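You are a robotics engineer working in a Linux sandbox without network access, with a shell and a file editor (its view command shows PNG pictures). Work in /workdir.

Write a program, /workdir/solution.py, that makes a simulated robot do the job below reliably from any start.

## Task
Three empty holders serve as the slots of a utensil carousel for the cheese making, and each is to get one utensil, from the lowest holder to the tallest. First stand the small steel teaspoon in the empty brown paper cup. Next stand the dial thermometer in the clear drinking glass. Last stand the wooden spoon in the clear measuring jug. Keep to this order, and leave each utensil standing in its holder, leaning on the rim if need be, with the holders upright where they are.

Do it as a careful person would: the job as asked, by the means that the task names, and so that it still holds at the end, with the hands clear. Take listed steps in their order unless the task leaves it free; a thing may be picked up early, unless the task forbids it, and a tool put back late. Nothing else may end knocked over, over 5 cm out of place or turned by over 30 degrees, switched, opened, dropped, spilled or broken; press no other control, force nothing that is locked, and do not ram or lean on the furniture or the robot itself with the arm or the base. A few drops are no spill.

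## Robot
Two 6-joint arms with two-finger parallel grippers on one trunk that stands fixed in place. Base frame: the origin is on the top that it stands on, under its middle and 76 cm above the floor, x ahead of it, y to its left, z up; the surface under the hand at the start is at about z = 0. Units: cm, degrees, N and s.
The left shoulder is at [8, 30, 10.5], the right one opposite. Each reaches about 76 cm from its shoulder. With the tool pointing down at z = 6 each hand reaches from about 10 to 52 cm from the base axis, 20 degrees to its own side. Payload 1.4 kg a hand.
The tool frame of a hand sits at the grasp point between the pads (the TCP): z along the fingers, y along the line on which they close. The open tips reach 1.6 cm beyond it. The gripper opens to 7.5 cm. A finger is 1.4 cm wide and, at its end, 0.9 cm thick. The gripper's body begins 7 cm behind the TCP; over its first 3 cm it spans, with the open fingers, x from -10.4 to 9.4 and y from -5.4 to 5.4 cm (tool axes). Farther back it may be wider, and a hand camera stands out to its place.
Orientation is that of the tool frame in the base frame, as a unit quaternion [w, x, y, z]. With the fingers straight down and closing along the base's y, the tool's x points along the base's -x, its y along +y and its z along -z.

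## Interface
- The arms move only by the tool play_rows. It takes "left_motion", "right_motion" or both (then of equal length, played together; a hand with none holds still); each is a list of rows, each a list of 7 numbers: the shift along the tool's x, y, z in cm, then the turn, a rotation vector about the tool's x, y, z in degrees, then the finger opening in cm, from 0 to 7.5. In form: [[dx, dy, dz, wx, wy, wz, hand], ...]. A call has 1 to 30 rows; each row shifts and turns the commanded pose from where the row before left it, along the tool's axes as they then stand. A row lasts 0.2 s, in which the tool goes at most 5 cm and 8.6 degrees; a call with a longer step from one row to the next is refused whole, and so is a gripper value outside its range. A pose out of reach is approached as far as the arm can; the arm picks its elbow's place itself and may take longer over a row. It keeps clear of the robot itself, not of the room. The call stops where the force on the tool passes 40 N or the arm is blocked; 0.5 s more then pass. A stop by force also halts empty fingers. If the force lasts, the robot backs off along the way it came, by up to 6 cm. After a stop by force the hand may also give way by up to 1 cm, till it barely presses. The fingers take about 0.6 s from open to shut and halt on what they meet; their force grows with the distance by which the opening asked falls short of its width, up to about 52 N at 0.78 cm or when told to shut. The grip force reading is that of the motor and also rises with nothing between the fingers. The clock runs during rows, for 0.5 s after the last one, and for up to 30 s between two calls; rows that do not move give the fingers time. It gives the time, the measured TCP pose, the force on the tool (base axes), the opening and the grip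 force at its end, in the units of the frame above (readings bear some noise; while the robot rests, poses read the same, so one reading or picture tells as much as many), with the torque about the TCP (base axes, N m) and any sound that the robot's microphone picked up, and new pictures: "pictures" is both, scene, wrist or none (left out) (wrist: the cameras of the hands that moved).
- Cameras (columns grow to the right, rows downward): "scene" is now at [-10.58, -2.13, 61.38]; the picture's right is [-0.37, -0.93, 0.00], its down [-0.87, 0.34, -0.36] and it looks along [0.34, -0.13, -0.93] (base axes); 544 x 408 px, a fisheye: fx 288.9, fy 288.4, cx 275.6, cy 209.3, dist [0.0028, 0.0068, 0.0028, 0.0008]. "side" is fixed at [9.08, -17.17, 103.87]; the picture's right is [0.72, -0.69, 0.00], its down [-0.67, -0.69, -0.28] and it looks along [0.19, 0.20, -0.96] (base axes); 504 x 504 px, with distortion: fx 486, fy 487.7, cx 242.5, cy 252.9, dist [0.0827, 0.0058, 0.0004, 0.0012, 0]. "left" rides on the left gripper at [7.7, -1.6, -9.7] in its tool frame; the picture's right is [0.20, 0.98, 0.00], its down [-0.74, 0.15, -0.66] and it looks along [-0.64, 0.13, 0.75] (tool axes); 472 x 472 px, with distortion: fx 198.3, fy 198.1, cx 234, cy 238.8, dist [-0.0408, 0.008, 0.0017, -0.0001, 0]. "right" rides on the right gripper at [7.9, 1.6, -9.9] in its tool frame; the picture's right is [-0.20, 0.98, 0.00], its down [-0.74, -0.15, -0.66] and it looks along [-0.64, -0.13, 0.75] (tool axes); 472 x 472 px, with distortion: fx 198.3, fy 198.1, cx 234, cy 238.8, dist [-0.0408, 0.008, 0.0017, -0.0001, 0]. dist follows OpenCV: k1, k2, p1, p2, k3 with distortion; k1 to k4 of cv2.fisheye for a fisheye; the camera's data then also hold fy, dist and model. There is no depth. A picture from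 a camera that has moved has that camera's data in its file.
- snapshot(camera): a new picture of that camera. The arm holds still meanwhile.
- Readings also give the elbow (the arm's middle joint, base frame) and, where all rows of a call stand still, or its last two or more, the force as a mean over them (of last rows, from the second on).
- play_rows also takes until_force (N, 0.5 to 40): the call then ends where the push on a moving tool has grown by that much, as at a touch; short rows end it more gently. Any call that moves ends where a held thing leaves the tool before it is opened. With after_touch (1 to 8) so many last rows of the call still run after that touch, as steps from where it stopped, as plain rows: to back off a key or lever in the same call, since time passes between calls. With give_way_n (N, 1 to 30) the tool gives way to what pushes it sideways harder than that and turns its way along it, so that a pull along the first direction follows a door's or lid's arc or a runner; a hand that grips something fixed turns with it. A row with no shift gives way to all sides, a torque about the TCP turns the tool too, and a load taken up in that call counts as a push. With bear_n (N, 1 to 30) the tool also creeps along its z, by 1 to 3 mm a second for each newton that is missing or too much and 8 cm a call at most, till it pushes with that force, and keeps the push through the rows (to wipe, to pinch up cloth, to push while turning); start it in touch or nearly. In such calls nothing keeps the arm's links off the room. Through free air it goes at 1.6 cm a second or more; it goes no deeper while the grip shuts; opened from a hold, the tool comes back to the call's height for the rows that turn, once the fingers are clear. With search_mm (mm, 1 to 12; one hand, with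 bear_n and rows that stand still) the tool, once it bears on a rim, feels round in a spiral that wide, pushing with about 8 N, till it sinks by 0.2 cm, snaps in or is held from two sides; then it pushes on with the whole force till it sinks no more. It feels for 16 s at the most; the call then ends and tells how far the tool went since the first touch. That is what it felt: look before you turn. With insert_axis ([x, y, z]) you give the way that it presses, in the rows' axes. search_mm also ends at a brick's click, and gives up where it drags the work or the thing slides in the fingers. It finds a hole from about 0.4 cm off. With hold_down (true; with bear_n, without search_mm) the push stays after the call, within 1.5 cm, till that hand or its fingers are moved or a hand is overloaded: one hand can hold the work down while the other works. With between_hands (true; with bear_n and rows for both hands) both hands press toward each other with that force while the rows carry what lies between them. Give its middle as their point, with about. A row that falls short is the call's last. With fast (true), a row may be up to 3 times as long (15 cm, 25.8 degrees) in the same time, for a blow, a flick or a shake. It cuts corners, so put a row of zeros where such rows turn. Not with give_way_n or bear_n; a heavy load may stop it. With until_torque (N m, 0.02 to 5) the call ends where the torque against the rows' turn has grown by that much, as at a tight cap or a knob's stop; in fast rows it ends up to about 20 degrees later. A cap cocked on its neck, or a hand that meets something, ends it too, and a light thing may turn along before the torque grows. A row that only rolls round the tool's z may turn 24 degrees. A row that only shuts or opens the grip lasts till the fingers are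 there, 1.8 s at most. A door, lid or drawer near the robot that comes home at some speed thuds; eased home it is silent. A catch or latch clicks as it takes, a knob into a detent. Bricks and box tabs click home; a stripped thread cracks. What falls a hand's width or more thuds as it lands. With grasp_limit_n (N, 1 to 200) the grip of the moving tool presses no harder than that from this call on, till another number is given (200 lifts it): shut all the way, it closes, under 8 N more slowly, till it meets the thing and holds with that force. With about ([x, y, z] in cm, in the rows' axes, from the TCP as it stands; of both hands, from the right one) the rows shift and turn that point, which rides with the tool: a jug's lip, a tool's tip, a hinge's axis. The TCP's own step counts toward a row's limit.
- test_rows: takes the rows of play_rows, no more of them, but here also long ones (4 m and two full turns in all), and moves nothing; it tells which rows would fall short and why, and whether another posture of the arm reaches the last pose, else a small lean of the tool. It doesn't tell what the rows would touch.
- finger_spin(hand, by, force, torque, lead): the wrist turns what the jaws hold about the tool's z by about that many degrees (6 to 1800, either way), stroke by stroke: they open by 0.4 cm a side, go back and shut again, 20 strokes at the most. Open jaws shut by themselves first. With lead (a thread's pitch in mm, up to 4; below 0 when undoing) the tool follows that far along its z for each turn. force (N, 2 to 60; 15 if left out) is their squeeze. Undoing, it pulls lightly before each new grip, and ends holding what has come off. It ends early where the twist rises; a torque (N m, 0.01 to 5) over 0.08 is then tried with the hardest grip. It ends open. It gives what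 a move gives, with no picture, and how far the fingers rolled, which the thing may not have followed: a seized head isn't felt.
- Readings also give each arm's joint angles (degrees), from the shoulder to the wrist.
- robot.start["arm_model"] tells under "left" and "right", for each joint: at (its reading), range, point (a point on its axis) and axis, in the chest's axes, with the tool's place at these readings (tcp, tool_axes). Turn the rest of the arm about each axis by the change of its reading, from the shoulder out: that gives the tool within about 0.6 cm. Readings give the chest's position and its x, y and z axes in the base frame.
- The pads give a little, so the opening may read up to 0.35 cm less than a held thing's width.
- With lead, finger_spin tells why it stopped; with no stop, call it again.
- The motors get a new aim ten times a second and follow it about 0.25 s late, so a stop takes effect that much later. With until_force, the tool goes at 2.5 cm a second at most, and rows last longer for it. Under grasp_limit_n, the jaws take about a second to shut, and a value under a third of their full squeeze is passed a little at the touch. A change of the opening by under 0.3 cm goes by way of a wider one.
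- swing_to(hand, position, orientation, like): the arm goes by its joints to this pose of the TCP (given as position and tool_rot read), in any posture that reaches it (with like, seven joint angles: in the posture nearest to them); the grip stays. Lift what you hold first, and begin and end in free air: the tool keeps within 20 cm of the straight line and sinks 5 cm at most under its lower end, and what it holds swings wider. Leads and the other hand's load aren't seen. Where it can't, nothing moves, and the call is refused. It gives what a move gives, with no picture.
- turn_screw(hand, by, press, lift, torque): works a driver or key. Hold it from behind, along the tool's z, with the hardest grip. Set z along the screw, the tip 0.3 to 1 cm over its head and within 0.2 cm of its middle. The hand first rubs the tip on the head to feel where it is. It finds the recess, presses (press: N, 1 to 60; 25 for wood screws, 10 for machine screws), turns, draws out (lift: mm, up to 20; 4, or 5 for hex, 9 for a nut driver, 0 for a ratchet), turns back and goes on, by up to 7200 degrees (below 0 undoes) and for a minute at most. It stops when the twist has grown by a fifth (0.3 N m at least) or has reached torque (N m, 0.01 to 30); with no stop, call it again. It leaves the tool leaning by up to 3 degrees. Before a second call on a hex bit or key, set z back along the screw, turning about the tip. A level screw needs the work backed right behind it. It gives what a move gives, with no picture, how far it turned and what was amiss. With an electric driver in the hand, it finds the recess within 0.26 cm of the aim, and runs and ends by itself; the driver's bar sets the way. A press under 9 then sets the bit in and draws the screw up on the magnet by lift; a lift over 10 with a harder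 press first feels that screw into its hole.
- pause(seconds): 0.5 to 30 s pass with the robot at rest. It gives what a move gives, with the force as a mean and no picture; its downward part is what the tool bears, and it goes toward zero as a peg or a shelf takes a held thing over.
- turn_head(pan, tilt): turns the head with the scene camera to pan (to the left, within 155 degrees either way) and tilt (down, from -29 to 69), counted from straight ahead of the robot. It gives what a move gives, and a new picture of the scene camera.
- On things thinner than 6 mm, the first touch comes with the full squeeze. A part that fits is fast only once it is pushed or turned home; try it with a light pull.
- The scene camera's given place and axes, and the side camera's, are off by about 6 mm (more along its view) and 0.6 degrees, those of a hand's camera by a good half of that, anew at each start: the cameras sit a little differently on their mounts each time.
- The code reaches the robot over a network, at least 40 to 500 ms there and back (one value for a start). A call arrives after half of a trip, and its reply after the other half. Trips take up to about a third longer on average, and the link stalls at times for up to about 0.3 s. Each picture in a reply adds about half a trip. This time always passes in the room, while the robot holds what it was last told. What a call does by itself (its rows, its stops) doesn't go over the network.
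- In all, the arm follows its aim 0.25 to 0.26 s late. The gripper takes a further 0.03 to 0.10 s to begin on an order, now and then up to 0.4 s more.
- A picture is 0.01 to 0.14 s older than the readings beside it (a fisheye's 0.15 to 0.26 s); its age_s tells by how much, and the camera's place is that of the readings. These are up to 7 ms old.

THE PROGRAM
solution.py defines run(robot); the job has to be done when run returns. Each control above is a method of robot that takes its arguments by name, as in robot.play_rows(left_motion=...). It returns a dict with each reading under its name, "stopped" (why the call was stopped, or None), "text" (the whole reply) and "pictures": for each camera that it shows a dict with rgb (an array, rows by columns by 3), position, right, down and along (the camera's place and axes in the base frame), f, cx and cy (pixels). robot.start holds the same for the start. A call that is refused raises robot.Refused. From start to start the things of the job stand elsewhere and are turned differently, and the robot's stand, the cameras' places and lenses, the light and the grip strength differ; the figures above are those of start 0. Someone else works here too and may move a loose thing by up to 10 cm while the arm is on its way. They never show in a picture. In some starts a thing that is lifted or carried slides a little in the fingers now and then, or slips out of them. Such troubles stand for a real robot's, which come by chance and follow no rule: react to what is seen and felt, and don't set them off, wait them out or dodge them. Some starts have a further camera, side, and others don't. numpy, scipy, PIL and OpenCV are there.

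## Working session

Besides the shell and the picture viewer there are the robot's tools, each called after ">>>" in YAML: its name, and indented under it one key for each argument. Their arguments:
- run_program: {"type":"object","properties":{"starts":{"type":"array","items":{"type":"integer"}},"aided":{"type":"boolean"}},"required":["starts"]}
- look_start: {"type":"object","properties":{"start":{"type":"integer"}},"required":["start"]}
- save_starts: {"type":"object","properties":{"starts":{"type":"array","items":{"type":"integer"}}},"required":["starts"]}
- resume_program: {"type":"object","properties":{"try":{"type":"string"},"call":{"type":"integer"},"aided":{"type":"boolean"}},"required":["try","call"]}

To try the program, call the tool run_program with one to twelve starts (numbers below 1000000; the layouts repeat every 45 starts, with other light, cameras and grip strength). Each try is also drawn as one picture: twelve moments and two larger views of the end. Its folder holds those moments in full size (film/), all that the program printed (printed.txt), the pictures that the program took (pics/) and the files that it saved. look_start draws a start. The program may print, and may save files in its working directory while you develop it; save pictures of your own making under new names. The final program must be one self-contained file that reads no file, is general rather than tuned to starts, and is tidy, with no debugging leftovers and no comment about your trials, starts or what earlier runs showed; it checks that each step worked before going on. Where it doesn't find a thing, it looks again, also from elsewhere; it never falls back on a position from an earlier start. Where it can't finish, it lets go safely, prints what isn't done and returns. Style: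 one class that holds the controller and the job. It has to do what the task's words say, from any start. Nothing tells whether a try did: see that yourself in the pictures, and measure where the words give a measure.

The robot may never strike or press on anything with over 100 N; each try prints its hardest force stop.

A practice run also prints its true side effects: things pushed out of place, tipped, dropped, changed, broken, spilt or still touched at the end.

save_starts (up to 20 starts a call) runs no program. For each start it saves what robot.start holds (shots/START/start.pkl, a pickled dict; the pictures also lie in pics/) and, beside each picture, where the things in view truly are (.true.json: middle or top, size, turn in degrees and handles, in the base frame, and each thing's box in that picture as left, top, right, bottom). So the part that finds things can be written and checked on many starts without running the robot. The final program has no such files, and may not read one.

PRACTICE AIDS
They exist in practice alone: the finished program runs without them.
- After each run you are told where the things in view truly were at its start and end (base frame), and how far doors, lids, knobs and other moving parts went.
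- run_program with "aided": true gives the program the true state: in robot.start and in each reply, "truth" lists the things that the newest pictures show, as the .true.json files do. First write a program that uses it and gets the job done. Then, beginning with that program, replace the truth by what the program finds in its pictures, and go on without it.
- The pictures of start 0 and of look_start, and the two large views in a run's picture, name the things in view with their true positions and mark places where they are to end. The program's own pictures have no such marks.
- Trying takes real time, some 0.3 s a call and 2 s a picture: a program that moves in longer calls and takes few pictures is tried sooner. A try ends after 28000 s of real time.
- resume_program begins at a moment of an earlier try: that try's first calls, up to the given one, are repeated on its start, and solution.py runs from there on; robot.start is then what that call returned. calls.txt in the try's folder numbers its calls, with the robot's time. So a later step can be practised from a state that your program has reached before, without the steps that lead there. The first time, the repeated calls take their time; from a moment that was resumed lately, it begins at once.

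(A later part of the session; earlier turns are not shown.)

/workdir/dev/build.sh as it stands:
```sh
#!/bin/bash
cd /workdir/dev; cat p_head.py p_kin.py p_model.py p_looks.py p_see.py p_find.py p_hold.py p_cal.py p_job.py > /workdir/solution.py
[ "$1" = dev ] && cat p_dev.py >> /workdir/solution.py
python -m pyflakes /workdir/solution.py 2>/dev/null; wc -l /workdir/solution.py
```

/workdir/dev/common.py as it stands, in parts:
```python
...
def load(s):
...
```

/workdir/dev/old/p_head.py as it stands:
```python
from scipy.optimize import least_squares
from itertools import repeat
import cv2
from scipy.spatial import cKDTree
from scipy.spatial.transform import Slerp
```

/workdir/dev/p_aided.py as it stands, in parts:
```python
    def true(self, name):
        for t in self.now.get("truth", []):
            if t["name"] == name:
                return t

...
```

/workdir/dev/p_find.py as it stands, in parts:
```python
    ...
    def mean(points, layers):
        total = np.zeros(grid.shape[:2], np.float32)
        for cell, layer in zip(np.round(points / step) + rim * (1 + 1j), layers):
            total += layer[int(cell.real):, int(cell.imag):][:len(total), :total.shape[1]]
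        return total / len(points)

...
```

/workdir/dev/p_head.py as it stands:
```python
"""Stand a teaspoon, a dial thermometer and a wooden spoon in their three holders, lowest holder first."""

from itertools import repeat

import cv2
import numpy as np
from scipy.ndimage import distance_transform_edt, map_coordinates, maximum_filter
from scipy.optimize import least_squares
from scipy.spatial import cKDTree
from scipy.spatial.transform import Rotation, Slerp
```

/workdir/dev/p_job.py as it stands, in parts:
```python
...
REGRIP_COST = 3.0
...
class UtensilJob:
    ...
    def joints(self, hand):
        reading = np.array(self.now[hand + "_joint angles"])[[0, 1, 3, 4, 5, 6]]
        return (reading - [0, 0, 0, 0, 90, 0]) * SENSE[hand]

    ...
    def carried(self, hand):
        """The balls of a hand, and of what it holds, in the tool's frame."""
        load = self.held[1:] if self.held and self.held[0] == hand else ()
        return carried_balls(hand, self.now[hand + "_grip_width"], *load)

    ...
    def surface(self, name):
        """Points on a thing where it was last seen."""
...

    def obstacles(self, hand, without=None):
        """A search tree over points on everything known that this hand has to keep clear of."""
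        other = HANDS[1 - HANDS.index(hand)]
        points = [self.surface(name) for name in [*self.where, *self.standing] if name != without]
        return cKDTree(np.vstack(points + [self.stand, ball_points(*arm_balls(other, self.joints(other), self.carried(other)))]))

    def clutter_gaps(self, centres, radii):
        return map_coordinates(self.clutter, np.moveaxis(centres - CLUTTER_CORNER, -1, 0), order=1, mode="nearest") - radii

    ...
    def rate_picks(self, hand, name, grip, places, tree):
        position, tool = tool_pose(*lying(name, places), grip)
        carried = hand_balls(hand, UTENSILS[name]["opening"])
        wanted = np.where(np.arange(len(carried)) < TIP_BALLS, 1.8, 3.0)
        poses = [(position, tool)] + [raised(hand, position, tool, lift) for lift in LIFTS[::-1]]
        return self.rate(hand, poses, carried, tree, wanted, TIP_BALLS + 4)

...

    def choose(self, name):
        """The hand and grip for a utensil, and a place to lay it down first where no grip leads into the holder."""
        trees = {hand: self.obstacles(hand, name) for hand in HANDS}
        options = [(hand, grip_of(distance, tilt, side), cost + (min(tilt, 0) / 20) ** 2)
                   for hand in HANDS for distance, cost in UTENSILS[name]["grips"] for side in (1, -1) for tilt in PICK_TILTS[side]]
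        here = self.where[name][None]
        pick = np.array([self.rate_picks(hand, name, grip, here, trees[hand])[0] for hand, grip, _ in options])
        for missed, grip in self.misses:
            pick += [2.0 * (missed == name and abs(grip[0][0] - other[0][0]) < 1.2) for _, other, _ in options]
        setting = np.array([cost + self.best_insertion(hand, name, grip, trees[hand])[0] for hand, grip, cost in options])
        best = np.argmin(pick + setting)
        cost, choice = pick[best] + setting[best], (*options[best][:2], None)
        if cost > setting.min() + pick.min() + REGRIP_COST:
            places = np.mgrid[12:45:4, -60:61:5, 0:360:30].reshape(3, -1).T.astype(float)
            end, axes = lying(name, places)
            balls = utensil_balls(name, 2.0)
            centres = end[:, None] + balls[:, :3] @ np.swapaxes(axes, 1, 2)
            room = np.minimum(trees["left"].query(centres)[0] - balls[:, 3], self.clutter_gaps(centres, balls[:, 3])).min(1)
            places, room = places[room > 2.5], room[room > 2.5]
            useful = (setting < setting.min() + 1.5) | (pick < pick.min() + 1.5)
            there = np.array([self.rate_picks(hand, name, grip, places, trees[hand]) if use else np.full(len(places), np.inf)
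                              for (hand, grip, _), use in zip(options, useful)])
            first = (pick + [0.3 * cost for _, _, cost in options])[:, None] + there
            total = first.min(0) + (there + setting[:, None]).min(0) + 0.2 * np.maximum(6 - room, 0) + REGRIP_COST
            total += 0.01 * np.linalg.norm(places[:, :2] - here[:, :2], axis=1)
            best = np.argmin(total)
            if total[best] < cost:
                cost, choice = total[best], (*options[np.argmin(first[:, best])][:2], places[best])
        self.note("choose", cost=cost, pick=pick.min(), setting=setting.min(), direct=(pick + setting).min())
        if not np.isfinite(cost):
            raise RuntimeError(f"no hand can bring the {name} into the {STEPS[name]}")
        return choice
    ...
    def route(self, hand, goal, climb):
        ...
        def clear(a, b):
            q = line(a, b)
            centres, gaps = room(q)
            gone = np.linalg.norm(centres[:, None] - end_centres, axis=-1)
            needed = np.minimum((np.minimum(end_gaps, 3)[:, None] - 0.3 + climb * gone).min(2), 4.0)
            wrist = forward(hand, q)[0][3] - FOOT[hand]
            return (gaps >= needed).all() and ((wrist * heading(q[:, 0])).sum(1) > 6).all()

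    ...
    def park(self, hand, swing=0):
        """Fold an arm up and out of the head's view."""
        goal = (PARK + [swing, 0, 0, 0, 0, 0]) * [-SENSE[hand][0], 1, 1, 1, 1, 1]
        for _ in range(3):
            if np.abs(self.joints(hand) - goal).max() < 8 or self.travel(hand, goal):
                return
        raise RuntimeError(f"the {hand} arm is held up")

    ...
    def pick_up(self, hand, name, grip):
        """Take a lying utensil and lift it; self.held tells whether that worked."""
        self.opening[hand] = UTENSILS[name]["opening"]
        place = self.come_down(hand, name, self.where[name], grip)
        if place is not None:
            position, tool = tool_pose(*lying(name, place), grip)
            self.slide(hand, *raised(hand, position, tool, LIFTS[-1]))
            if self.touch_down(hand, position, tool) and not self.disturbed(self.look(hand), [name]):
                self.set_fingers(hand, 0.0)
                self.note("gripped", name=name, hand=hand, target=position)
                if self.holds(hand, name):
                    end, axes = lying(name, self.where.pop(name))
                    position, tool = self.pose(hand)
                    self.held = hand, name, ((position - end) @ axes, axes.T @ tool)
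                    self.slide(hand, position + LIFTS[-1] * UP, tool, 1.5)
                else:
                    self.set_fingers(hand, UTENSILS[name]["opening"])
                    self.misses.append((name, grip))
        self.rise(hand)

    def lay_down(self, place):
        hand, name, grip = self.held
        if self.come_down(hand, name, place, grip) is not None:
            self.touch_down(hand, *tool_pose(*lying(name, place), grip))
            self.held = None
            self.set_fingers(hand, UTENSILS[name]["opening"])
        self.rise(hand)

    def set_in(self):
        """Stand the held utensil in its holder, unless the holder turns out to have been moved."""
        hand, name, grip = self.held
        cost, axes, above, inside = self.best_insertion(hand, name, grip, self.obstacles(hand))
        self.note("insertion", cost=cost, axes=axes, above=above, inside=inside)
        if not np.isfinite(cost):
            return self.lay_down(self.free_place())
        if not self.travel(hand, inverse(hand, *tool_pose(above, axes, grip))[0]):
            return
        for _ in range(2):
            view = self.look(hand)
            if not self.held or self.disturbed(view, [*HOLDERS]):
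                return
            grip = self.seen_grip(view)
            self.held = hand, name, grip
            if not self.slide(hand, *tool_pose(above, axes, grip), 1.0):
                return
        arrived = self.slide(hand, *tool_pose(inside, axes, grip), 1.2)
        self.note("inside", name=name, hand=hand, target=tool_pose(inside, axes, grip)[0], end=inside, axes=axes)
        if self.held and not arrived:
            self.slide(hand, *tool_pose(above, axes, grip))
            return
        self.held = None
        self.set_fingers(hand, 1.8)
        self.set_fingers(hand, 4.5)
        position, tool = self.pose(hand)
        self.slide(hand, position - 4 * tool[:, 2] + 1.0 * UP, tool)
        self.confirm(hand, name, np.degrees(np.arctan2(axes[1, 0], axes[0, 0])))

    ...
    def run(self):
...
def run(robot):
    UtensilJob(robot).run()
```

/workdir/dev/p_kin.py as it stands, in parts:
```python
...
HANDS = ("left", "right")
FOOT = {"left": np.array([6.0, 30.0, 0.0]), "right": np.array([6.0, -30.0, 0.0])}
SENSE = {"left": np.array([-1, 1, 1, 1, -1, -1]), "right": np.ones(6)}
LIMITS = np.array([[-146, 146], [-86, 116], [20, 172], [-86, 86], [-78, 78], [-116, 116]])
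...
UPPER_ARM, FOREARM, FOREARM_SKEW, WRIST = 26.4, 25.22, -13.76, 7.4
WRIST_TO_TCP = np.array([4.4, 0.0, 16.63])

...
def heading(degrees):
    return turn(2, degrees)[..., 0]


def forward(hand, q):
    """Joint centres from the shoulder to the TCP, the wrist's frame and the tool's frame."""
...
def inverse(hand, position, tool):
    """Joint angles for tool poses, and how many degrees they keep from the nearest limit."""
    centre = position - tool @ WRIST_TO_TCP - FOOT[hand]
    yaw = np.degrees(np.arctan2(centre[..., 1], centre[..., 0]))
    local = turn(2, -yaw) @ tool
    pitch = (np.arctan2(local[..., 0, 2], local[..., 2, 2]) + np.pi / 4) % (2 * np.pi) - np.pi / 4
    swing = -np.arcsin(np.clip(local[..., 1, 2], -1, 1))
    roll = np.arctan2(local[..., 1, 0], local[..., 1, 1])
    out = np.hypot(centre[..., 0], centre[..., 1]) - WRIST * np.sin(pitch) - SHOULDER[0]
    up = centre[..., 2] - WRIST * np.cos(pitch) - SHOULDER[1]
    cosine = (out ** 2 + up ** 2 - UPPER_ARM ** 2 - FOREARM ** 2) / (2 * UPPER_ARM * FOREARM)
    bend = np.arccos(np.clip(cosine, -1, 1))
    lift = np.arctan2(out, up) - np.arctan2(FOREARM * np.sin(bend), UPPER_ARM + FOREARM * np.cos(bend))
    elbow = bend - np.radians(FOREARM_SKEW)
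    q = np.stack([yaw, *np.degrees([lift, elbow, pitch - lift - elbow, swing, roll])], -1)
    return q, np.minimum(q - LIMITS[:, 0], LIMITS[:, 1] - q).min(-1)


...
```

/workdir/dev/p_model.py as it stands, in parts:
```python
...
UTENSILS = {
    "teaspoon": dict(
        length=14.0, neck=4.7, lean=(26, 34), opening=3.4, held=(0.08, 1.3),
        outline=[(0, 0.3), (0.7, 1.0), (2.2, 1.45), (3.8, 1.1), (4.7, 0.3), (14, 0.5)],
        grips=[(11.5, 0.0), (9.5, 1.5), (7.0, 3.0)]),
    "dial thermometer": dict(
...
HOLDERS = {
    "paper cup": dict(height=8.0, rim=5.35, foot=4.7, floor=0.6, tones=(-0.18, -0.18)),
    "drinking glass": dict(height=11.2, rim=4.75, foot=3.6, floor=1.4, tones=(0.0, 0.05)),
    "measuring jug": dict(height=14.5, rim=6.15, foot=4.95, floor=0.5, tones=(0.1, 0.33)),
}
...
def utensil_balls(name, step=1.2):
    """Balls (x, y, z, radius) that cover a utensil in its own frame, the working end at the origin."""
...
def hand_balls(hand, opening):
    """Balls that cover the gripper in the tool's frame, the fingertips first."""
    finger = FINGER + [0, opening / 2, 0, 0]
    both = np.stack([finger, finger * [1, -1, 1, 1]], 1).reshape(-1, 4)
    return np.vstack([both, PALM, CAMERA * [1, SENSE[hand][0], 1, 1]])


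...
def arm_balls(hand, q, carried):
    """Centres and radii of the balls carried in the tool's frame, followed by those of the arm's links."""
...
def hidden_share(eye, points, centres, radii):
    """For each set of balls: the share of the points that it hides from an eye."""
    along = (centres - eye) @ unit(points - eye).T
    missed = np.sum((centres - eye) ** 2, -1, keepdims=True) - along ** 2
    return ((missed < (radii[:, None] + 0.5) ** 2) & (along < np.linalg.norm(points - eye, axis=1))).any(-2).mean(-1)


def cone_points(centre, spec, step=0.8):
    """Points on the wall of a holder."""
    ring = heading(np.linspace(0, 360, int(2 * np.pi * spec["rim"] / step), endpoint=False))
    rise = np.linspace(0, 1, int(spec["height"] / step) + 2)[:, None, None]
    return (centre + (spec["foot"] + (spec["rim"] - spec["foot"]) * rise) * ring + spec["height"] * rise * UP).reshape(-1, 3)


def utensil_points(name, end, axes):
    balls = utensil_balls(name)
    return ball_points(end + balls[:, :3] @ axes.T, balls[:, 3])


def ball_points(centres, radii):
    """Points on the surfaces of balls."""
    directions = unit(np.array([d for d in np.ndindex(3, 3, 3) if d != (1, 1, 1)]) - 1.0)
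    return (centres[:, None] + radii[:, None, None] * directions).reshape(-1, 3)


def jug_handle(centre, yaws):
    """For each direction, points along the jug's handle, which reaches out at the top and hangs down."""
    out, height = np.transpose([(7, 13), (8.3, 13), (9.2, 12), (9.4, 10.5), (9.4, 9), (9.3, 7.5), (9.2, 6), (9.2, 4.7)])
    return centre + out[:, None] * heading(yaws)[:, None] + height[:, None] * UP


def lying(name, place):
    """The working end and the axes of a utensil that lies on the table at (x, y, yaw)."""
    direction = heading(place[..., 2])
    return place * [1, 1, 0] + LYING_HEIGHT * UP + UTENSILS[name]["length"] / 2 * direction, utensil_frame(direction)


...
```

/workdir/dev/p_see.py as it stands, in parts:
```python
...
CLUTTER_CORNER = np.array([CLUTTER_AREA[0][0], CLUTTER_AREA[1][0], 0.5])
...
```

```bash
cd /workdir/dev; wc -l p_*.py; python - <<'E'
s=open('p_job.py').read()
old=s[s.index("            places = np.mgrid[12:45:4"):s.index("            useful = ")]
s=s.replace(old,"            places, tightness = self.free_places(name)\n")
s=s.replace("+ 0.2 * np.maximum(6 - room, 0) + REGRIP_COST","+ tightness + REGRIP_COST")
s=s.replace('''    def choose(self, name):''','''    def free_places(self, name):
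        """Places on the table with room for a utensil, and the cost of having little of it."""
        places = np.mgrid[12:45:4, -60:61:5, 0:360:30].reshape(3, -1).T.astype(float)
        end, axes = lying(name, places)
        balls = utensil_balls(name, 2.0)
        centres = end[:, None] + balls[:, :3] @ np.swapaxes(axes, 1, 2)
        gaps = cKDTree(self.things(name)).query(centres)[0] - balls[:, 3]
        room = np.minimum(gaps, self.clutter_gaps(centres, balls[:, 3])).min(1)
        return places[room > 2.0], 0.2 * np.maximum(6 - room[room > 2.0], 0)

    def choose(self, name):''')
old=s[s.index("    def obstacles("):s.index("    def clutter_gaps")]
s=s.replace(old,'''    def things(self, without=None):
        """Points on the robot's stand and on the things of the job."""
        return np.vstack([self.stand] + [self.surface(name) for name in [*self.where, *self.standing] if name != without])

    def obstacles(self, hand, without=None):
        """A search tree over points on everything known that this hand has to keep clear of."""
        other = HANDS[1 - HANDS.index(hand)]
        arm = ball_points(*arm_balls(other, self.joints(other), self.carried(other)))
        return cKDTree(np.vstack([self.things(without), arm]))

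''')
s=s.replace('''    def lay_down(self, place):
        hand, name, grip = self.held
''','''    def lay_down(self, place=None):
        """Lay the held utensil at a place on the table, or else where that is easiest."""
        hand, name, grip = self.held
        if place is None:
            places, tightness = self.free_places(name)
            place = places[np.argmin(tightness + self.rate_picks(hand, name, grip, places, self.obstacles(hand)))]
''').replace("return self.lay_down(self.free_place())","return self.lay_down()")
open('p_job.py','w').write(s)
E
cat > mock.py <<'E'
from common import *
import time,sys,io,contextlib
exec(''.join(open('/workdir/dev/'+f).read() for f in ['p_head.py','p_kin.py','p_model.py','p_looks.py','p_see.py','p_find.py','p_hold.py','p_cal.py','p_job.py']))
np.set_printoptions(precision=1,suppress=True,linewidth=200)
class Mock:
    Refused=KeyboardInterrupt
    def __init__(s,n):
        d,s.T,s.A=load(n); s.start=d; s.st=dict(d,stopped=None); s.rows=0; s.worst=99; s.jump=0; s.name=None
    def play_rows(s,left_motion=None,right_motion=None,**k):
        s.st=dict(s.st)
        for h,rows in(('left',left_motion),('right',right_motion)):
            if rows is None: continue
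            assert len(rows)<=30
            p=np.array(s.st[h+'_position'],float); w,x,y,z=s.st[h+'_tool_rot']; R=Rotation.from_quat([x,y,z,w]).as_matrix()
            q0=inverse(h,p,R)[0]
            for r in rows:
                assert np.linalg.norm(r[:3])<=5 and np.linalg.norm(r[3:6])<=8.6,r
                p=p+R@r[:3]; R=R@Rotation.from_rotvec(r[3:6],degrees=True).as_matrix(); s.rows+=1
                q,m=inverse(h,p,R); s.worst=min(s.worst,m); s.jump=max(s.jump,np.abs(q-q0).max()); q0=q
                if k.get('until_force') and p[2]<1.9: break
            x,y,z,w=Rotation.from_matrix(R).as_quat()
            s.st[h+'_position']=p; s.st[h+'_tool_rot']=[w,x,y,z]; s.st[h+'_joint angles']=np.insert(q*SENSE[h]+[0,0,0,0,90,0],2,0); s.st[h+'_grip_width']=rows[-1][6] or np.mean(UTENSILS[s.name]['held'])
        return s.st
    def turn_head(s,**k): return s.st
def truth_place(t):
    p=np.array([*t['centre'][:2],t['yaw']],float)
    if t['name']=='measuring jug': p[:2]-=1.4*heading(t['yaw'])[:2]
    return p*([1,1,0] if t['name'] in HOLDERS else 1)
mount_error=lambda p: np.zeros(6)
class J(UtensilJob):
    def __init__(s,r):
        super().__init__(r); s.true={n:truth_place(r.T[n]) for n in [*HOLDERS,*UTENSILS]}; s.out=''
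        s.view=dict(position=np.array([-12,0,62.]))
        solid=np.zeros((80,175,33),bool); P=[jug_handle(s.true['measuring jug'],np.array([r.T['measuring jug']['yaw']]))[0]]
        if 'paper cup of salt' in r.T: P.append(cone_points(np.r_[r.T['paper cup of salt']['centre'][:2],0],HOLDERS['paper cup']))
        solid[tuple(np.int32(np.round(np.vstack(P)-CLUTTER_CORNER)).clip(0).T)]=True; s.C=distance_transform_edt(~solid)-0.5
    def survey(s):
        for h in HANDS: s.park(h)
        s.where={n:p for n,p in s.true.items() if n not in s.standing and not(s.held and s.held[1]==n)}; s.clutter=s.C
    def look(s,*a): return s.view
    def disturbed(s,*a): return False
    def line_up(s,h,n,place,g): s.robot.name=n; return place
    def seen_grip(s,v): return s.held[2]
    def find(s,v,n): return s.true[n]
    def seen_standing(s,b,a,n,c): return s.standing[n]
    def lay_down(s,place=None): n=s.held[1]; super().lay_down(place); s.true[n]=place; s.out+=f' LAY{place}'
    def route(s,h,g,c):
        t0=time.time(); p=super().route(h,g,c)
        if p is None: s.out+=f' NOWAY{c}({time.time()-t0:.0f}s)'
        return p
    def note(s,tag,**v):
        if tag=='choose': s.out+=' | c%.1f (%.1f %.1f %.1f)'%(v['cost'],v['pick'],v['setting'],v['direct'])
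        if tag=='insertion': s.out+=' '+s.held[0][0]+' d%.0f i%.1f az%.0f'%(-s.held[2][0][0],v['cost'],np.degrees(np.arctan2(-v['axes'][1,0],-v['axes'][0,0])))
def one(n):
    m=Mock(n); j=J(m); t0=time.time(); f=io.StringIO()
    with contextlib.redirect_stdout(f): j.run()
    return f'{n} rows{m.rows} m{m.worst:.0f} j{m.jump:.0f} {time.time()-t0:.0f}s {j.out} {f.getvalue()[:80]!r}'
if __name__=='__main__':
    from multiprocessing import Pool
    with Pool(2) as p:
        for o in p.imap(one,[int(a) for a in sys.argv[1:]] or range(45)): print(o,flush=True)
E
export OMP_NUM_THREADS=1 OPENBLAS_NUM_THREADS=1; python mock.py
```

```text
  146 p_aided.py
   27 p_cal.py
   43 p_dev.py
   50 p_find.py
   11 p_head.py
  111 p_hold.py
  528 p_job.py
   65 p_kin.py
   14 p_looks.py
  156 p_model.py
   91 p_see.py
 1242 total
0 rows6 m4 j3 8s  NOWAY0.2(3s) NOWAY0.05(3s) NOWAY0.0(3s) 'Stopped: the left arm has no clear way.\nNot done: the teaspoon does not stand in'
1 rows6 m4 j3 8s  NOWAY0.2(3s) NOWAY0.05(3s) NOWAY0.0(3s) 'Stopped: the left arm has no clear way.\nNot done: the teaspoon does not stand in'
2 rows6 m5 j3 8s  NOWAY0.2(3s) NOWAY0.05(3s) NOWAY0.0(3s) 'Stopped: the left arm has no clear way.\nNot done: the teaspoon does not stand in'
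3 rows6 m5 j3 9s  NOWAY0.2(3s) NOWAY0.05(3s) NOWAY0.0(3s) 'Stopped: the left arm has no clear way.\nNot done: the teaspoon does not stand in'
4 rows6 m7 j3 8s  NOWAY0.2(3s) NOWAY0.05(3s) NOWAY0.0(3s) 'Stopped: the left arm has no clear way.\nNot done: the teaspoon does not stand in'
5 rows6 m4 j3 8s  NOWAY0.2(3s) NOWAY0.05(3s) NOWAY0.0(3s) 'Stopped: the left arm has no clear way.\nNot done: the teaspoon does not stand in'
6 rows6 m4 j3 8s  NOWAY0.2(3s) NOWAY0.05(2s) NOWAY0.0(3s) 'Stopped: the left arm has no clear way.\nNot done: the teaspoon does not stand in'
7 rows6 m4 j3 8s  NOWAY0.2(3s) NOWAY0.05(2s) NOWAY0.0(3s) 'Stopped: the left arm has no clear way.\nNot done: the teaspoon does not stand in'
8 rows6 m6 j3 8s  NOWAY0.2(3s) NOWAY0.05(3s) NOWAY0.0(3s) 'Stopped: the left arm has no clear way.\nNot done: the teaspoon does not stand in'
9 rows6 m4 j3 8s  NOWAY0.2(3s) NOWAY0.05(3s) NOWAY0.0(3s) 'Stopped: the left arm has no clear way.\nNot done: the teaspoon does not stand in'
10 rows6 m8 j3 8s  NOWAY0.2(3s) NOWAY0.05(3s) NOWAY0.0(3s) 'Stopped: the left arm has no clear way.\nNot done: the teaspoon does not stand in'
11 rows6 m7 j3 8s  NOWAY0.2(3s) NOWAY0.05(2s) NOWAY0.0(3s) 'Stopped: the left arm has no clear way.\nNot done: the teaspoon does not stand in'
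12 rows6 m4 j3 8s  NOWAY0.2(3s) NOWAY0.05(2s) NOWAY0.0(3s) 'Stopped: the left arm has no clear way.\nNot done: the teaspoon does not stand in'
13 rows5 m9 j3 8s  NOWAY0.2(3s) NOWAY0.05(2s) NOWAY0.0(3s) 'Stopped: the left arm has no clear way.\nNot done: the teaspoon does not stand in'
14 rows5 m9 j3 8s  NOWAY0.2(3s) NOWAY0.05(3s) NOWAY0.0(3s) 'Stopped: the left arm has no clear way.\nNot done: the teaspoon does not stand in'
15 rows5 m9 j3 8s  NOWAY0.2(3s) NOWAY0.05(3s) NOWAY0.0(3s) 'Stopped: the left arm has no clear way.\nNot done: the teaspoon does not stand in'
16 rows6 m1 j3 8s  NOWAY0.2(3s) NOWAY0.05(3s) NOWAY0.0(3s) 'Stopped: the left arm has no clear way.\nNot done: the teaspoon does not stand in'
17 rows6 m4 j3 8s  NOWAY0.2(3s) NOWAY0.05(3s) NOWAY0.0(3s) 'Stopped: the left arm has no clear way.\nNot done: the teaspoon does not stand in'
18 rows6 m4 j3 8s  NOWAY0.2(2s) NOWAY0.05(3s) NOWAY0.0(3s) 'Stopped: the left arm has no clear way.\nNot done: the teaspoon does not stand in'
19 rows5 m9 j3 8s  NOWAY0.2(3s) NOWAY0.05(3s) NOWAY0.0(3s) 'Stopped: the left arm has no clear way.\nNot done: the teaspoon does not stand in'
20 rows6 m6 j3 8s  NOWAY0.2(3s) NOWAY0.05(2s) NOWAY0.0(3s) 'Stopped: the left arm has no clear way.\nNot done: the teaspoon does not stand in'
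21 rows6 m7 j3 8s  NOWAY0.2(3s) NOWAY0.05(3s) NOWAY0.0(3s) 'Stopped: the left arm has no clear way.\nNot done: the teaspoon does not stand in'
22 rows6 m8 j3 8s  NOWAY0.2(3s) NOWAY0.05(3s) NOWAY0.0(3s) 'Stopped: the left arm has no clear way.\nNot done: the teaspoon does not stand in'
23 rows6 m6 j3 8s  NOWAY0.2(3s) NOWAY0.05(3s) NOWAY0.0(3s) 'Stopped: the left arm has no clear way.\nNot done: the teaspoon does not stand in'
24 rows6 m4 j3 8s  NOWAY0.2(3s) NOWAY0.05(3s) NOWAY0.0(3s) 'Stopped: the left arm has no clear way.\nNot done: the teaspoon does not stand in'
25 rows5 m8 j3 8s  NOWAY0.2(3s) NOWAY0.05(3s) NOWAY0.0(3s) 'Stopped: the left arm has no clear way.\nNot done: the teaspoon does not stand in'
26 rows6 m4 j3 9s  NOWAY0.2(3s) NOWAY0.05(3s) NOWAY0.0(3s) 'Stopped: the left arm has no clear way.\nNot done: the teaspoon does not stand in'
27 rows6 m4 j3 8s  NOWAY0.2(3s) NOWAY0.05(3s) NOWAY0.0(3s) 'Stopped: the left arm has no clear way.\nNot done: the teaspoon does not stand in'
28 rows6 m-2 j3 9s  NOWAY0.2(3s) NOWAY0.05(3s) NOWAY0.0(3s) 'Stopped: the left arm has no clear way.\nNot done: the teaspoon does not stand in'
29 rows6 m2 j3 8s  NOWAY0.2(3s) NOWAY0.05(3s) NOWAY0.0(3s) 'Stopped: the left arm has no clear way.\nNot done: the teaspoon does not stand in'
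30 rows6 m5 j3 8s  NOWAY0.2(3s) NOWAY0.05(3s) NOWAY0.0(3s) 'Stopped: the left arm has no clear way.\nNot done: the teaspoon does not stand in'
31 rows6 m5 j3 8s  NOWAY0.2(3s) NOWAY0.05(3s) NOWAY0.0(3s) 'Stopped: the left arm has no clear way.\nNot done: the teaspoon does not stand in'
32 rows6 m7 j3 8s  NOWAY0.2(3s) NOWAY0.05(3s) NOWAY0.0(3s) 'Stopped: the left arm has no clear way.\nNot done: the teaspoon does not stand in'
33 rows6 m4 j3 8s  NOWAY0.2(3s) NOWAY0.05(3s) NOWAY0.0(3s) 'Stopped: the left arm has no clear way.\nNot done: the teaspoon does not stand in'
34 rows6 m7 j3 8s  NOWAY0.2(3s) NOWAY0.05(3s) NOWAY0.0(3s) 'Stopped: the left arm has no clear way.\nNot done: the teaspoon does not stand in'
35 rows6 m3 j3 8s  NOWAY0.2(3s) NOWAY0.05(3s) NOWAY0.0(3s) 'Stopped: the left arm has no clear way.\nNot done: the teaspoon does not stand in'
36 rows6 m4 j3 8s  NOWAY0.2(3s) NOWAY0.05(3s) NOWAY0.0(3s) 'Stopped: the left arm has no clear way.\nNot done: the teaspoon does not stand in'
37 rows6 m4 j3 8s  NOWAY0.2(3s) NOWAY0.05(3s) NOWAY0.0(3s) 'Stopped: the left arm has no clear way.\nNot done: the teaspoon does not stand in'
38 rows5 m6 j3 8s  NOWAY0.2(3s) NOWAY0.05(3s) NOWAY0.0(3s) 'Stopped: the left arm has no clear way.\nNot done: the teaspoon does not stand in'
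39 rows6 m4 j3 8s  NOWAY0.2(3s) NOWAY0.05(3s) NOWAY0.0(3s) 'Stopped: the left arm has no clear way.\nNot done: the teaspoon does not stand in'
40 rows6 m4 j3 8s  NOWAY0.2(3s) NOWAY0.05(3s) NOWAY0.0(3s) 'Stopped: the left arm has no clear way.\nNot done: the teaspoon does not stand in'
41 rows6 m4 j3 8s  NOWAY0.2(3s) NOWAY0.05(3s) NOWAY0.0(3s) 'Stopped: the left arm has no clear way.\nNot done: the teaspoon does not stand in'
42 rows6 m9 j3 8s  NOWAY0.2(2s) NOWAY0.05(2s) NOWAY0.0(3s) 'Stopped: the left arm has no clear way.\nNot done: the teaspoon does not stand in'
43 rows6 m7 j3 8s  NOWAY0.2(3s) NOWAY0.05(2s) NOWAY0.0(3s) 'Stopped: the left arm has no clear way.\nNot done: the teaspoon does not stand in'
44 rows6 m8 j3 8s  NOWAY0.2(3s) NOWAY0.05(2s) NOWAY0.0(3s) 'Stopped: the left arm has no clear way.\nNot done: the teaspoon does not stand in'
```

```bash
cd /workdir/dev; cat > pk.py <<'E'
from mock import *
P=[]
for n in range(45):
    d,T,A=load(n)
    for name in [*HOLDERS,*UTENSILS]:
        p=truth_place(T[name]); P.append(cone_points(p,HOLDERS[name],5.0)[:20] if name in HOLDERS else utensil_points(name,*lying(name,p))[::26][np.linspace(0,-1+len(utensil_balls(name)),20).astype(int)])
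eye=np.array([-10.5,0,62.])
for q in [(8,-48,110,18),(8,-42,100,18),(8,-40,95,18),(8,-35,85,18),(20,-42,100,18),(-5,-42,100,18),(8,-50,110,0),(8,-55,120,0),(8,-45,102,5),(15,-45,104,5),(8,-30,75,18)]:
    B=[arm_balls(h,np.r_[q,0,0]*[-SENSE[h][0],1,1,1,1,1],hand_balls(h,4.5)) for h in HANDS]; C=np.vstack([b[0] for b in B]); R=np.concatenate([b[1] for b in B])*1.08
    hs=np.array([hidden_share(eye,p,C,R) for p in P]); c=forward('left',np.r_[q,0,0])[0]
    print(q,'hid>.1:',(hs>0.1).sum(),'>.3:',(hs>.3).sum(),'wrist r',np.hypot(*(c[3]-FOOT['left'])[:2]).round(1),'tcp',c[4],'elbow',c[1])
E
python pk.py
```

```text
(8, -48, 110, 18) hid>.1: 6 >.3: 4 wrist r 8.5 tcp [31.4 33.6 44.8] elbow [-11.4  27.5  28.2]
(8, -42, 100, 18) hid>.1: 3 >.3: 2 wrist r 9.1 tcp [32.1 33.7 49.7] elbow [-9.5 27.8 30.1]
(8, -40, 95, 18) hid>.1: 4 >.3: 2 wrist r 8.7 tcp [31.7 33.6 52.5] elbow [-8.8 27.9 30.7]
(8, -35, 85, 18) hid>.1: 6 >.3: 3 wrist r 8.6 tcp [31.4 33.6 57.4] elbow [-7.  28.2 32.1]
(20, -42, 100, 18) hid>.1: 4 >.3: 4 wrist r 9.1 tcp [30.7 39.  49.7] elbow [-8.7 24.6 30.1]
(-5, -42, 100, 18) hid>.1: 3 >.3: 2 wrist r 9.1 tcp [32.2 27.7 49.7] elbow [-9.6 31.4 30.1]
(8, -50, 110, 0) hid>.1: 4 >.3: 3 wrist r 6.4 tcp [28.8 33.2 53.1] elbow [-12.   27.5  27.5]
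(8, -55, 120, 0) hid>.1: 6 >.3: 5 wrist r 6.7 tcp [29.4 33.3 47.6] elbow [-13.4  27.3  25.6]
(8, -45, 102, 5) hid>.1: 4 >.3: 2 wrist r 7.1 tcp [29.7 33.3 54.9] elbow [-10.5  27.7  29.2]
(15, -45, 104, 5) hid>.1: 4 >.3: 3 wrist r 7.9 tcp [29.9 36.4 53.5] elbow [-10.1  25.7  29.2]
(8, -30, 75, 18) hid>.1: 6 >.3: 6 wrist r 8.5 tcp [31.  33.5 61.9] elbow [-5.1 28.4 33.4]
```

```bash
cd /workdir/dev; sed -i 's/^PARK = .*/PARK = np.array([4.0, -42, 100, 18, 0, 0])/' p_job.py; export OMP_NUM_THREADS=1 OPENBLAS_NUM_THREADS=1; python mock.py
```

```text
0 rows390 m4 j9 6s  | c0.4 (0.0 0.0 0.4) r d12 i0.1 az108 | c0.4 (0.0 0.0 0.4) l d18 i0.4 az-120 | c0.4 (0.0 0.3 0.4) l d24 i0.3 az-12 ''
1 rows407 m4 j10 6s  | c1.3 (1.2 0.0 1.3) r d12 i0.1 az96 | c0.8 (0.0 0.0 0.8) l d18 i0.4 az-156 | c0.5 (0.0 0.5 0.5) l d24 i0.5 az48 ''
2 rows457 m5 j9 9s  | c5.5 (1.0 0.0 14.5) LAY[ 28. -10. 210.] | c0.1 (0.0 0.0 0.1) r d12 i0.0 az-48 | c1.0 (0.0 0.1 1.0) l d18 i1.0 az-156 | c0.5 (0.0 0.5 0.5) l d24 i0.5 az-84 ''
3 rows397 m4 j8 5s  | c0.2 (0.0 0.0 0.2) r d12 i0.2 az-60 | c1.6 (0.3 0.1 1.6) l d18 i1.3 az-144 | c0.5 (0.0 0.5 0.5) l d24 i0.5 az24 ''
4 rows599 m2 j7 12s  | c4.1 (0.1 0.0 8.5) LAY[ 16. -10. 270.] | c0.1 (0.0 0.0 0.1) r d12 i0.0 az36 | c5.4 (1.9 0.0 5.5) LAY[ 28.  20. 270.] | c0.1 (0.0 0.0 0.1) l d17 i0.1 az-84 | c1.6 (0.0 0.1 1.6) r d20 i1.1 az132 ''
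5 rows366 m4 j8 6s  | c0.1 (0.0 0.0 0.1) r d12 i0.0 az60 | c0.4 (0.0 0.4 0.4) l d17 i0.4 az-144 | c0.6 (0.0 0.3 0.6) l d24 i0.5 az36 ''
6 rows400 m4 j7 6s  | c0.2 (0.0 0.0 0.2) r d12 i0.1 az-48 | c1.5 (0.0 0.4 1.5) l d18 i1.5 az-144 | c0.6 (0.0 0.5 0.6) l d24 i0.5 az-84 ''
7 rows376 m4 j10 6s  | c0.1 (0.0 0.0 0.1) r d12 i0.0 az72 | c1.8 (0.0 0.1 1.8) l d18 i1.1 az-144 | c0.5 (0.0 0.5 0.5) l d24 i0.5 az24 ''
8 rows465 m2 j7 10s  | c5.6 (1.9 0.0 16.8) LAY[ 20. -15. 300.] | c0.1 (0.0 0.0 0.1) r d12 i0.0 az24 | c1.3 (0.0 0.1 1.3) r d17 i0.9 az120 | c0.7 (0.0 0.1 0.7) l d21 i0.2 az-24 ''
9 rows254 m4 j5 18s  | c0.1 (0.0 0.0 0.1) r d12 i0.0 az24 | c0.4 (0.0 0.0 0.4) r d18 i0.4 az-84 | c2.6 (0.0 0.2 2.6) NOWAY0.2(4s) NOWAY0.05(4s) NOWAY0.0(4s) 'Stopped: the left arm has no clear way.\nNot done: the wooden spoon does not stan'
10 rows372 m4 j8 10s  | c0.1 (0.0 0.0 0.1) r d12 i0.1 az-60 | c3.1 (0.0 0.1 3.1) r d17 i1.2 az-0 | c0.7 (0.0 0.6 0.7) l d24 i0.6 az-120 ''
11 rows402 m-2 j7 19s  | c3.8 (0.1 0.0 8.7) LAY[ 16. -10. 210.] | c0.0 (0.0 0.0 0.0) l d12 i0.0 az-60 | c0.1 (0.0 0.1 0.1) r d17 i0.1 az-36 | c2.1 (0.0 0.3 2.1) NOWAY0.2(3s) NOWAY0.05(3s) NOWAY0.0(3s) 'Stopped: the left arm has no clear way.\nNot done: the wooden spoon does not stan'
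12 rows383 m4 j9 6s  | c0.1 (0.0 0.0 0.1) r d12 i0.0 az-36 | c0.4 (0.0 0.4 0.4) l d17 i0.4 az-132 | c0.6 (0.0 0.5 0.6) l d24 i0.5 az60 ''
13 rows516 m5 j10 12s  | c3.3 (0.0 0.0 6.3) LAY[ 20.  -5. 300.] | c0.0 (0.0 0.0 0.0) r d12 i0.0 az-36 | c2.2 (0.0 0.4 2.2) l d18 i1.5 az72 | c0.2 (0.0 0.2 0.2) l d24 i0.2 az-0 ''
14 rows493 m-3 j11 11s  | c3.9 (0.4 0.0 12.6) LAY[ 20. -15. 240.] | c0.1 (0.0 0.0 0.1) r d12 i0.0 az60 | c2.2 (0.0 0.4 2.2) l d18 i1.6 az-144 | c2.9 (0.0 0.2 2.9) r d20 i1.9 az120 ''
15 rows499 m5 j7 12s  | c0.0 (0.0 0.0 0.0) r d12 i0.0 az60 | c3.6 (0.0 0.4 5.8) LAY[32.  0. 30.] | c0.4 (0.0 0.4 0.4) l d17 i0.4 az-96 | c2.1 (0.0 0.2 2.1) l d21 i1.4 az-144 ''
16 rows503 m1 j9 11s  | c0.1 (0.0 0.0 0.1) r d12 i0.0 az60 | c3.6 (0.0 0.4 6.0) LAY[32.  0. 30.] | c0.4 (0.0 0.4 0.4) l d17 i0.4 az-96 | c0.2 (0.0 0.2 0.2) l d24 i0.2 az-0 ''
17 rows395 m4 j7 6s  | c0.5 (0.0 0.0 0.5) l d12 i0.5 az-168 | c0.6 (0.0 0.1 0.6) l d18 i0.5 az72 | c0.8 (0.0 0.3 0.8) l d24 i0.5 az72 ''
18 rows374 m4 j9 7s  | c0.2 (0.1 0.0 0.2) r d12 i0.0 az-48 | c0.4 (0.0 0.0 0.4) r d18 i0.4 az-84 | c0.3 (0.0 0.3 0.3) l d24 i0.3 az24 ''
19 rows371 m3 j8 6s  | c0.0 (0.0 0.0 0.0) l d12 i0.0 az-84 | c0.0 (0.0 0.0 0.0) r d17 i0.0 az-0 | c0.1 (0.0 0.1 0.1) l d24 i0.1 az-0 ''
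20 rows381 m1 j8 6s  | c0.1 (0.0 0.0 0.1) r d12 i0.1 az-60 | c0.9 (0.0 0.1 0.9) r d18 i0.4 az-72 | c0.3 (0.0 0.3 0.3) l d24 i0.3 az24 ''
21 rows482 m7 j9 8s  | c4.0 (0.0 0.0 8.4) LAY[ 24. -40.  90.] | c0.1 (0.0 0.0 0.1) r d12 i0.0 az12 | c2.6 (0.0 0.0 2.6) r d15 i0.4 az12 | c0.7 (0.0 0.7 0.7) l d24 i0.7 az-108 ''
22 rows370 m4 j8 6s  | c1.6 (0.0 0.0 1.6) l d11 i1.2 az-144 | c2.7 (0.0 0.0 2.7) r d17 i0.9 az24 | c0.3 (0.0 0.3 0.3) l d23 i0.3 az24 ''
23 rows374 m4 j8 6s  | c2.4 (0.0 0.0 2.4) r d11 i1.3 az84 | c1.7 (1.7 0.0 1.7) r d17 i0.0 az-24 | c1.1 (0.0 0.5 1.1) r d24 i1.0 az108 ''
24 rows413 m4 j8 6s  | c1.0 (0.0 0.0 1.0) l d12 i0.5 az-180 | c1.5 (0.5 0.0 1.5) l d18 i1.0 az-132 | c0.1 (0.0 0.1 0.1) l d24 i0.1 az-36 ''
25 rows474 m1 j7 8s  | c9.6 (5.5 0.0 14.1) LAY[16. -5. 60.] | c0.0 (0.0 0.0 0.0) l d12 i0.0 az-96 | c0.8 (0.0 0.0 0.8) r d17 i0.0 az12 | c0.2 (0.0 0.1 0.2) l d24 i0.1 az-12 ''
26 rows509 m4 j8 9s  | c0.1 (0.0 0.0 0.1) l d12 i0.1 az-120 | c2.3 (0.0 0.0 2.3) l d15 i0.4 az36 | c3.8 (0.0 0.2 5.1) LAY[ 12.  50. 330.] | c0.2 (0.0 0.2 0.2) l d24 i0.2 az-0 ''
27 rows396 m0 j8 6s  | c0.1 (0.0 0.0 0.1) r d12 i0.0 az-48 | c1.3 (0.0 0.1 1.3) r d17 i0.9 az36 | c2.9 (0.0 0.5 2.9) r d23 i2.1 az108 ''
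28 rows497 m-7 j9 9s  | c4.1 (0.0 0.0 9.7) LAY[ 16. -10. 210.] | c0.0 (0.0 0.0 0.0) l d12 i0.0 az-84 | c2.6 (0.0 0.0 2.6) r d15 i0.1 az36 | c0.1 (0.0 0.1 0.1) l d24 i0.1 az24 ''
29 rows518 m2 j8 11s  | c0.8 (0.0 0.0 0.8) l d12 i0.5 az-168 | c3.7 (0.0 0.4 6.1) LAY[ 20.  -5. 300.] | c0.4 (0.0 0.4 0.4) r d17 i0.4 az-60 | c0.2 (0.0 0.2 0.2) l d24 i0.2 az-48 ''
30 rows509 m5 j7 11s  | c3.2 (0.0 0.0 5.0) LAY[20. 15. 60.] | c0.1 (0.0 0.0 0.1) l d12 i0.0 az-48 | c2.0 (0.0 0.0 2.0) l d17 i0.9 az-24 | c1.5 (0.0 1.4 1.5) l d24 i1.4 az84 ''
31 rows365 m5 j8 5s  | c0.1 (0.0 0.0 0.1) l d12 i0.0 az-48 | c1.2 (0.0 0.0 1.2) l d17 i0.0 az-12 | c1.1 (0.0 1.1 1.1) l d24 i1.1 az96 ''
32 rows633 m4 j9 16s  | c3.6 (0.0 0.0 4.9) LAY[ 20. -15. 270.] | c0.1 (0.0 0.0 0.1) r d12 i0.0 az-24 | c3.8 (0.0 0.3 4.8) LAY[32. 10. 60.] | c0.4 (0.0 0.3 0.4) r d18 i0.4 az-84 | c0.3 (0.0 0.3 0.3) l d24 i0.3 az24 ''
33 rows376 m4 j8 6s  | c0.6 (0.6 0.0 0.6) r d12 i0.0 az-48 | c1.3 (0.0 0.1 1.3) r d17 i0.9 az36 | c0.1 (0.0 0.1 0.1) l d24 i0.1 az-24 ''
34 rows497 m-6 j15 11s  | c3.3 (0.0 0.0 4.0) LAY[ 20. -20. 300.] | c0.1 (0.0 0.0 0.1) r d12 i0.0 az108 | c3.3 (0.0 0.4 3.3) r d17 i1.2 az-0 | c0.5 (0.0 0.5 0.5) l d24 i0.5 az-84 ''
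35 rows455 m3 j8 11s  | c0.0 (0.0 0.0 0.0) r d12 i0.0 az48 | c3.2 (0.0 0.0 3.2) LAY[ 24.  -5. 240.] | c0.0 (0.0 0.0 0.0) r d17 i0.0 az24 | c0.2 (0.0 0.1 0.2) l d24 i0.1 az-12 ''
36 rows384 m4 j10 5s  | c1.6 (0.0 0.0 1.6) l d11 i1.2 az-144 | c0.6 (0.0 0.4 0.6) l d18 i0.6 az-144 | c0.4 (0.0 0.3 0.4) l d24 i0.3 az24 ''
37 rows492 m3 j8 11s  | c3.7 (0.0 0.0 5.4) LAY[ 16. -10. 150.] | c0.1 (0.0 0.0 0.1) r d12 i0.0 az-48 | c1.7 (0.0 0.4 1.7) r d17 i0.9 az36 | c1.2 (0.0 0.5 1.2) r d24 i1.1 az132 ''
38 rows386 m4 j9 6s  | c0.0 (0.0 0.0 0.0) l d12 i0.0 az-108 | c0.5 (0.0 0.1 0.5) r d18 i0.4 az-84 | c0.1 (0.0 0.1 0.1) l d24 i0.1 az-0 ''
39 rows392 m4 j8 6s  | c0.1 (0.0 0.0 0.1) r d12 i0.0 az-48 | c1.3 (0.0 0.1 1.3) r d17 i0.9 az24 | c0.7 (0.0 0.6 0.7) l d24 i0.6 az-120 ''
40 rows347 m4 j8 6s  | c0.7 (0.0 0.0 0.7) l d11 i0.7 az-156 | c0.0 (0.0 0.0 0.0) l d17 i0.0 az-36 | c0.3 (0.0 0.3 0.3) l d23 i0.3 az48 ''
41 rows372 m4 j8 7s  | c0.1 (0.0 0.0 0.1) r d12 i0.0 az24 | c2.8 (0.0 0.1 2.8) l d18 i2.2 az96 | c0.3 (0.0 0.3 0.3) l d24 i0.3 az24 ''
42 rows386 m5 j7 6s  | c0.1 (0.0 0.0 0.1) l d12 i0.0 az-72 | c1.1 (0.0 0.0 1.1) l d18 i0.4 az-120 | c0.8 (0.0 0.8 0.8) l d24 i0.7 az-60 ''
43 rows382 m4 j8 6s  | c0.1 (0.0 0.0 0.1) r d12 i0.0 az24 | c2.8 (0.0 0.4 2.8) l d18 i2.2 az96 | c0.3 (0.0 0.3 0.3) l d24 i0.3 az24 ''
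44 rows384 m4 j8 6s  | c0.1 (0.1 0.0 0.1) r d12 i0.0 az-60 | c3.3 (0.1 0.4 3.3) r d15 i0.4 az12 | c1.2 (0.0 0.2 1.2) r d21 i0.5 az108 ''
```

```bash
cd /workdir/dev; python - <<'E'
s=open('p_kin.py').read()
s=s.replace('''    """Joint angles for tool poses, and how many degrees they keep from the nearest limit."""''','''    """Joint angles for tool poses, and how many degrees they keep from a limit or from folding over the foot."""''')
s=s.replace('''    out = np.hypot(centre[..., 0], centre[..., 1]) - WRIST''','''    radius = np.hypot(centre[..., 0], centre[..., 1])
    out = radius - WRIST''')
s=s.replace("    return q, np.minimum(q - LIMITS[:, 0], LIMITS[:, 1] - q).min(-1)","    return q, np.minimum(np.minimum(q - LIMITS[:, 0], LIMITS[:, 1] - q).min(-1), 2 * (radius - NEAREST_WRIST))")
s=s.replace("WRIST_TO_TCP = ","NEAREST_WRIST = 5.5\nWRIST_TO_TCP = ")
open('p_kin.py','w').write(s)
s=open('p_job.py').read()
s=s.replace(".sum(1) > 6).all()",".sum(1) > NEAREST_WRIST).all()")
open('p_job.py','w').write(s)
s=open('mock.py').read()
s=s.replace("q,m=inverse(h,p,R); s.worst","q,m=inverse(h,p,R)\n                if m<0.5 and m<s.worst: s.bad=f'{[f.name for f in traceback.extract_stack()[-5:-2]]} {q} {p}'\n                s.worst").replace("import time,","import traceback,time,").replace("s.name=None","s.name=None; s.bad=''").replace("{j.out} ","{j.out} {m.bad} ")
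open('mock.py','w').write(s)
E
export OMP_NUM_THREADS=1 OPENBLAS_NUM_THREADS=1; python mock.py 9 11 14 28 34 27 16 20
```

```text
9 rows362 m-6 j13 6s  | c0.1 (0.0 0.0 0.1) r d12 i0.0 az24 | c0.4 (0.0 0.0 0.4) r d18 i0.4 az-84 | c3.1 (0.0 0.2 3.1) r d20 i1.9 az120 ['work', 'pick_up', 'slide'] [ 77.3  70.   13.8  84.5  -2.6 -12.5] [17.5 20.   3.7] ''
11 rows536 m-5 j7 10s  | c3.8 (0.1 0.0 8.7) LAY[ 16. -10. 210.] | c0.0 (0.0 0.0 0.0) l d12 i0.0 az-60 | c0.1 (0.0 0.1 0.1) r d17 i0.1 az-36 | c3.3 (0.0 0.3 3.3) r d20 i1.9 az120 ['work', 'pick_up', 'slide'] [  82.1   55.2   37.6   90.7  -11.5 -107.3] [13.5 17.7  5.7] ''
14 rows493 m-3 j11 11s  | c3.9 (0.4 0.0 12.6) LAY[ 20. -15. 240.] | c0.1 (0.0 0.0 0.1) r d12 i0.0 az60 | c2.2 (0.0 0.4 2.2) l d18 i1.6 az-144 | c2.9 (0.0 0.2 2.9) r d20 i1.9 az120 ['work', 'pick_up', 'slide'] [-68.1  63.4  22.   89.4   8.6  58.5] [ 25.6 -15.4   5.7] ''
28 rows497 m-7 j9 10s  | c4.1 (0.0 0.0 9.7) LAY[ 16. -10. 210.] | c0.0 (0.0 0.0 0.0) l d12 i0.0 az-84 | c2.6 (0.0 0.0 2.6) r d15 i0.1 az36 | c0.1 (0.0 0.1 0.1) l d24 i0.1 az24 ['work', 'pick_up', 'slide'] [-81.   66.6  19.8  92.9 -12.   93.1] [ 21.6 -19.    5.7] ''
34 rows497 m-6 j15 12s  | c3.3 (0.0 0.0 4.0) LAY[ 20. -20. 300.] | c0.1 (0.0 0.0 0.1) r d12 i0.0 az108 | c3.3 (0.0 0.4 3.3) r d17 i1.2 az-0 | c0.5 (0.0 0.5 0.5) l d24 i0.5 az-84 ['work', 'pick_up', 'slide'] [ 51.1  69.9  13.8  86.9  -7.5 -38.3] [38.5  9.4  3.7] ''
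27 rows396 m0 j8 7s  | c0.1 (0.0 0.0 0.1) r d12 i0.0 az-48 | c1.3 (0.0 0.1 1.3) r d17 i0.9 az36 | c2.9 (0.0 0.5 2.9) r d23 i2.1 az108 ['work', 'pick_up', 'slide'] [ 78.2  61.9  25.   85.8  -9.5 -52.2] [16.9 18.7  5.7] ''
16 rows503 m1 j9 11s  | c0.1 (0.0 0.0 0.1) r d12 i0.0 az60 | c3.6 (0.0 0.4 6.0) LAY[32.  0. 30.] | c0.4 (0.0 0.4 0.4) l d17 i0.4 az-96 | c0.2 (0.0 0.2 0.2) l d24 i0.2 az-0  ''
20 rows381 m1 j8 7s  | c0.1 (0.0 0.0 0.1) r d12 i0.1 az-60 | c0.9 (0.0 0.1 0.9) r d18 i0.4 az-72 | c0.3 (0.0 0.3 0.3) l d24 i0.3 az24  ''
```

```bash
cd /workdir/dev; sed -i 's/self.slide(hand, position + LIFTS\[-1\] \* UP, tool, 1.5)/self.slide(hand, *raised(hand, position, tool, LIFTS[-1]), 1.5)/' p_job.py; export OMP_NUM_THREADS=1 OPENBLAS_NUM_THREADS=1; python mock.py 9 11 14 28 34 27 | cut -c1-40,150-400; ./build.sh dev
```

```text
9 rows361 m4 j8 6s  | c0.1 (0.0 0.0 0.1)
11 rows536 m4 j7 10s  | c3.8 (0.1 0.0 8.0 0.3 3.3) r d20 i1.9 az120  ''
14 rows493 m5 j11 10s  | c3.9 (0.4 0.0 10.0 0.2 2.9) r d20 i1.9 az120  ''
28 rows498 m-2 j9 9s  | c4.1 (0.0 0.0 9. 0.1 0.1) l d24 i0.1 az24 ['begin', 'rise', 'slide'] [ 0.  22.4 68.6 88.1  1.3 -0.1] [38.6 29.6 16.4] ''
34 rows500 m4 j8 11s  | c3.3 (0.0 0.0 4. 0.5 0.5) l d24 i0.5 az-84  ''
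27 rows397 m4 j8 6s  | c0.1 (0.0 0.0 0.1
1111 /workdir/solution.py
```

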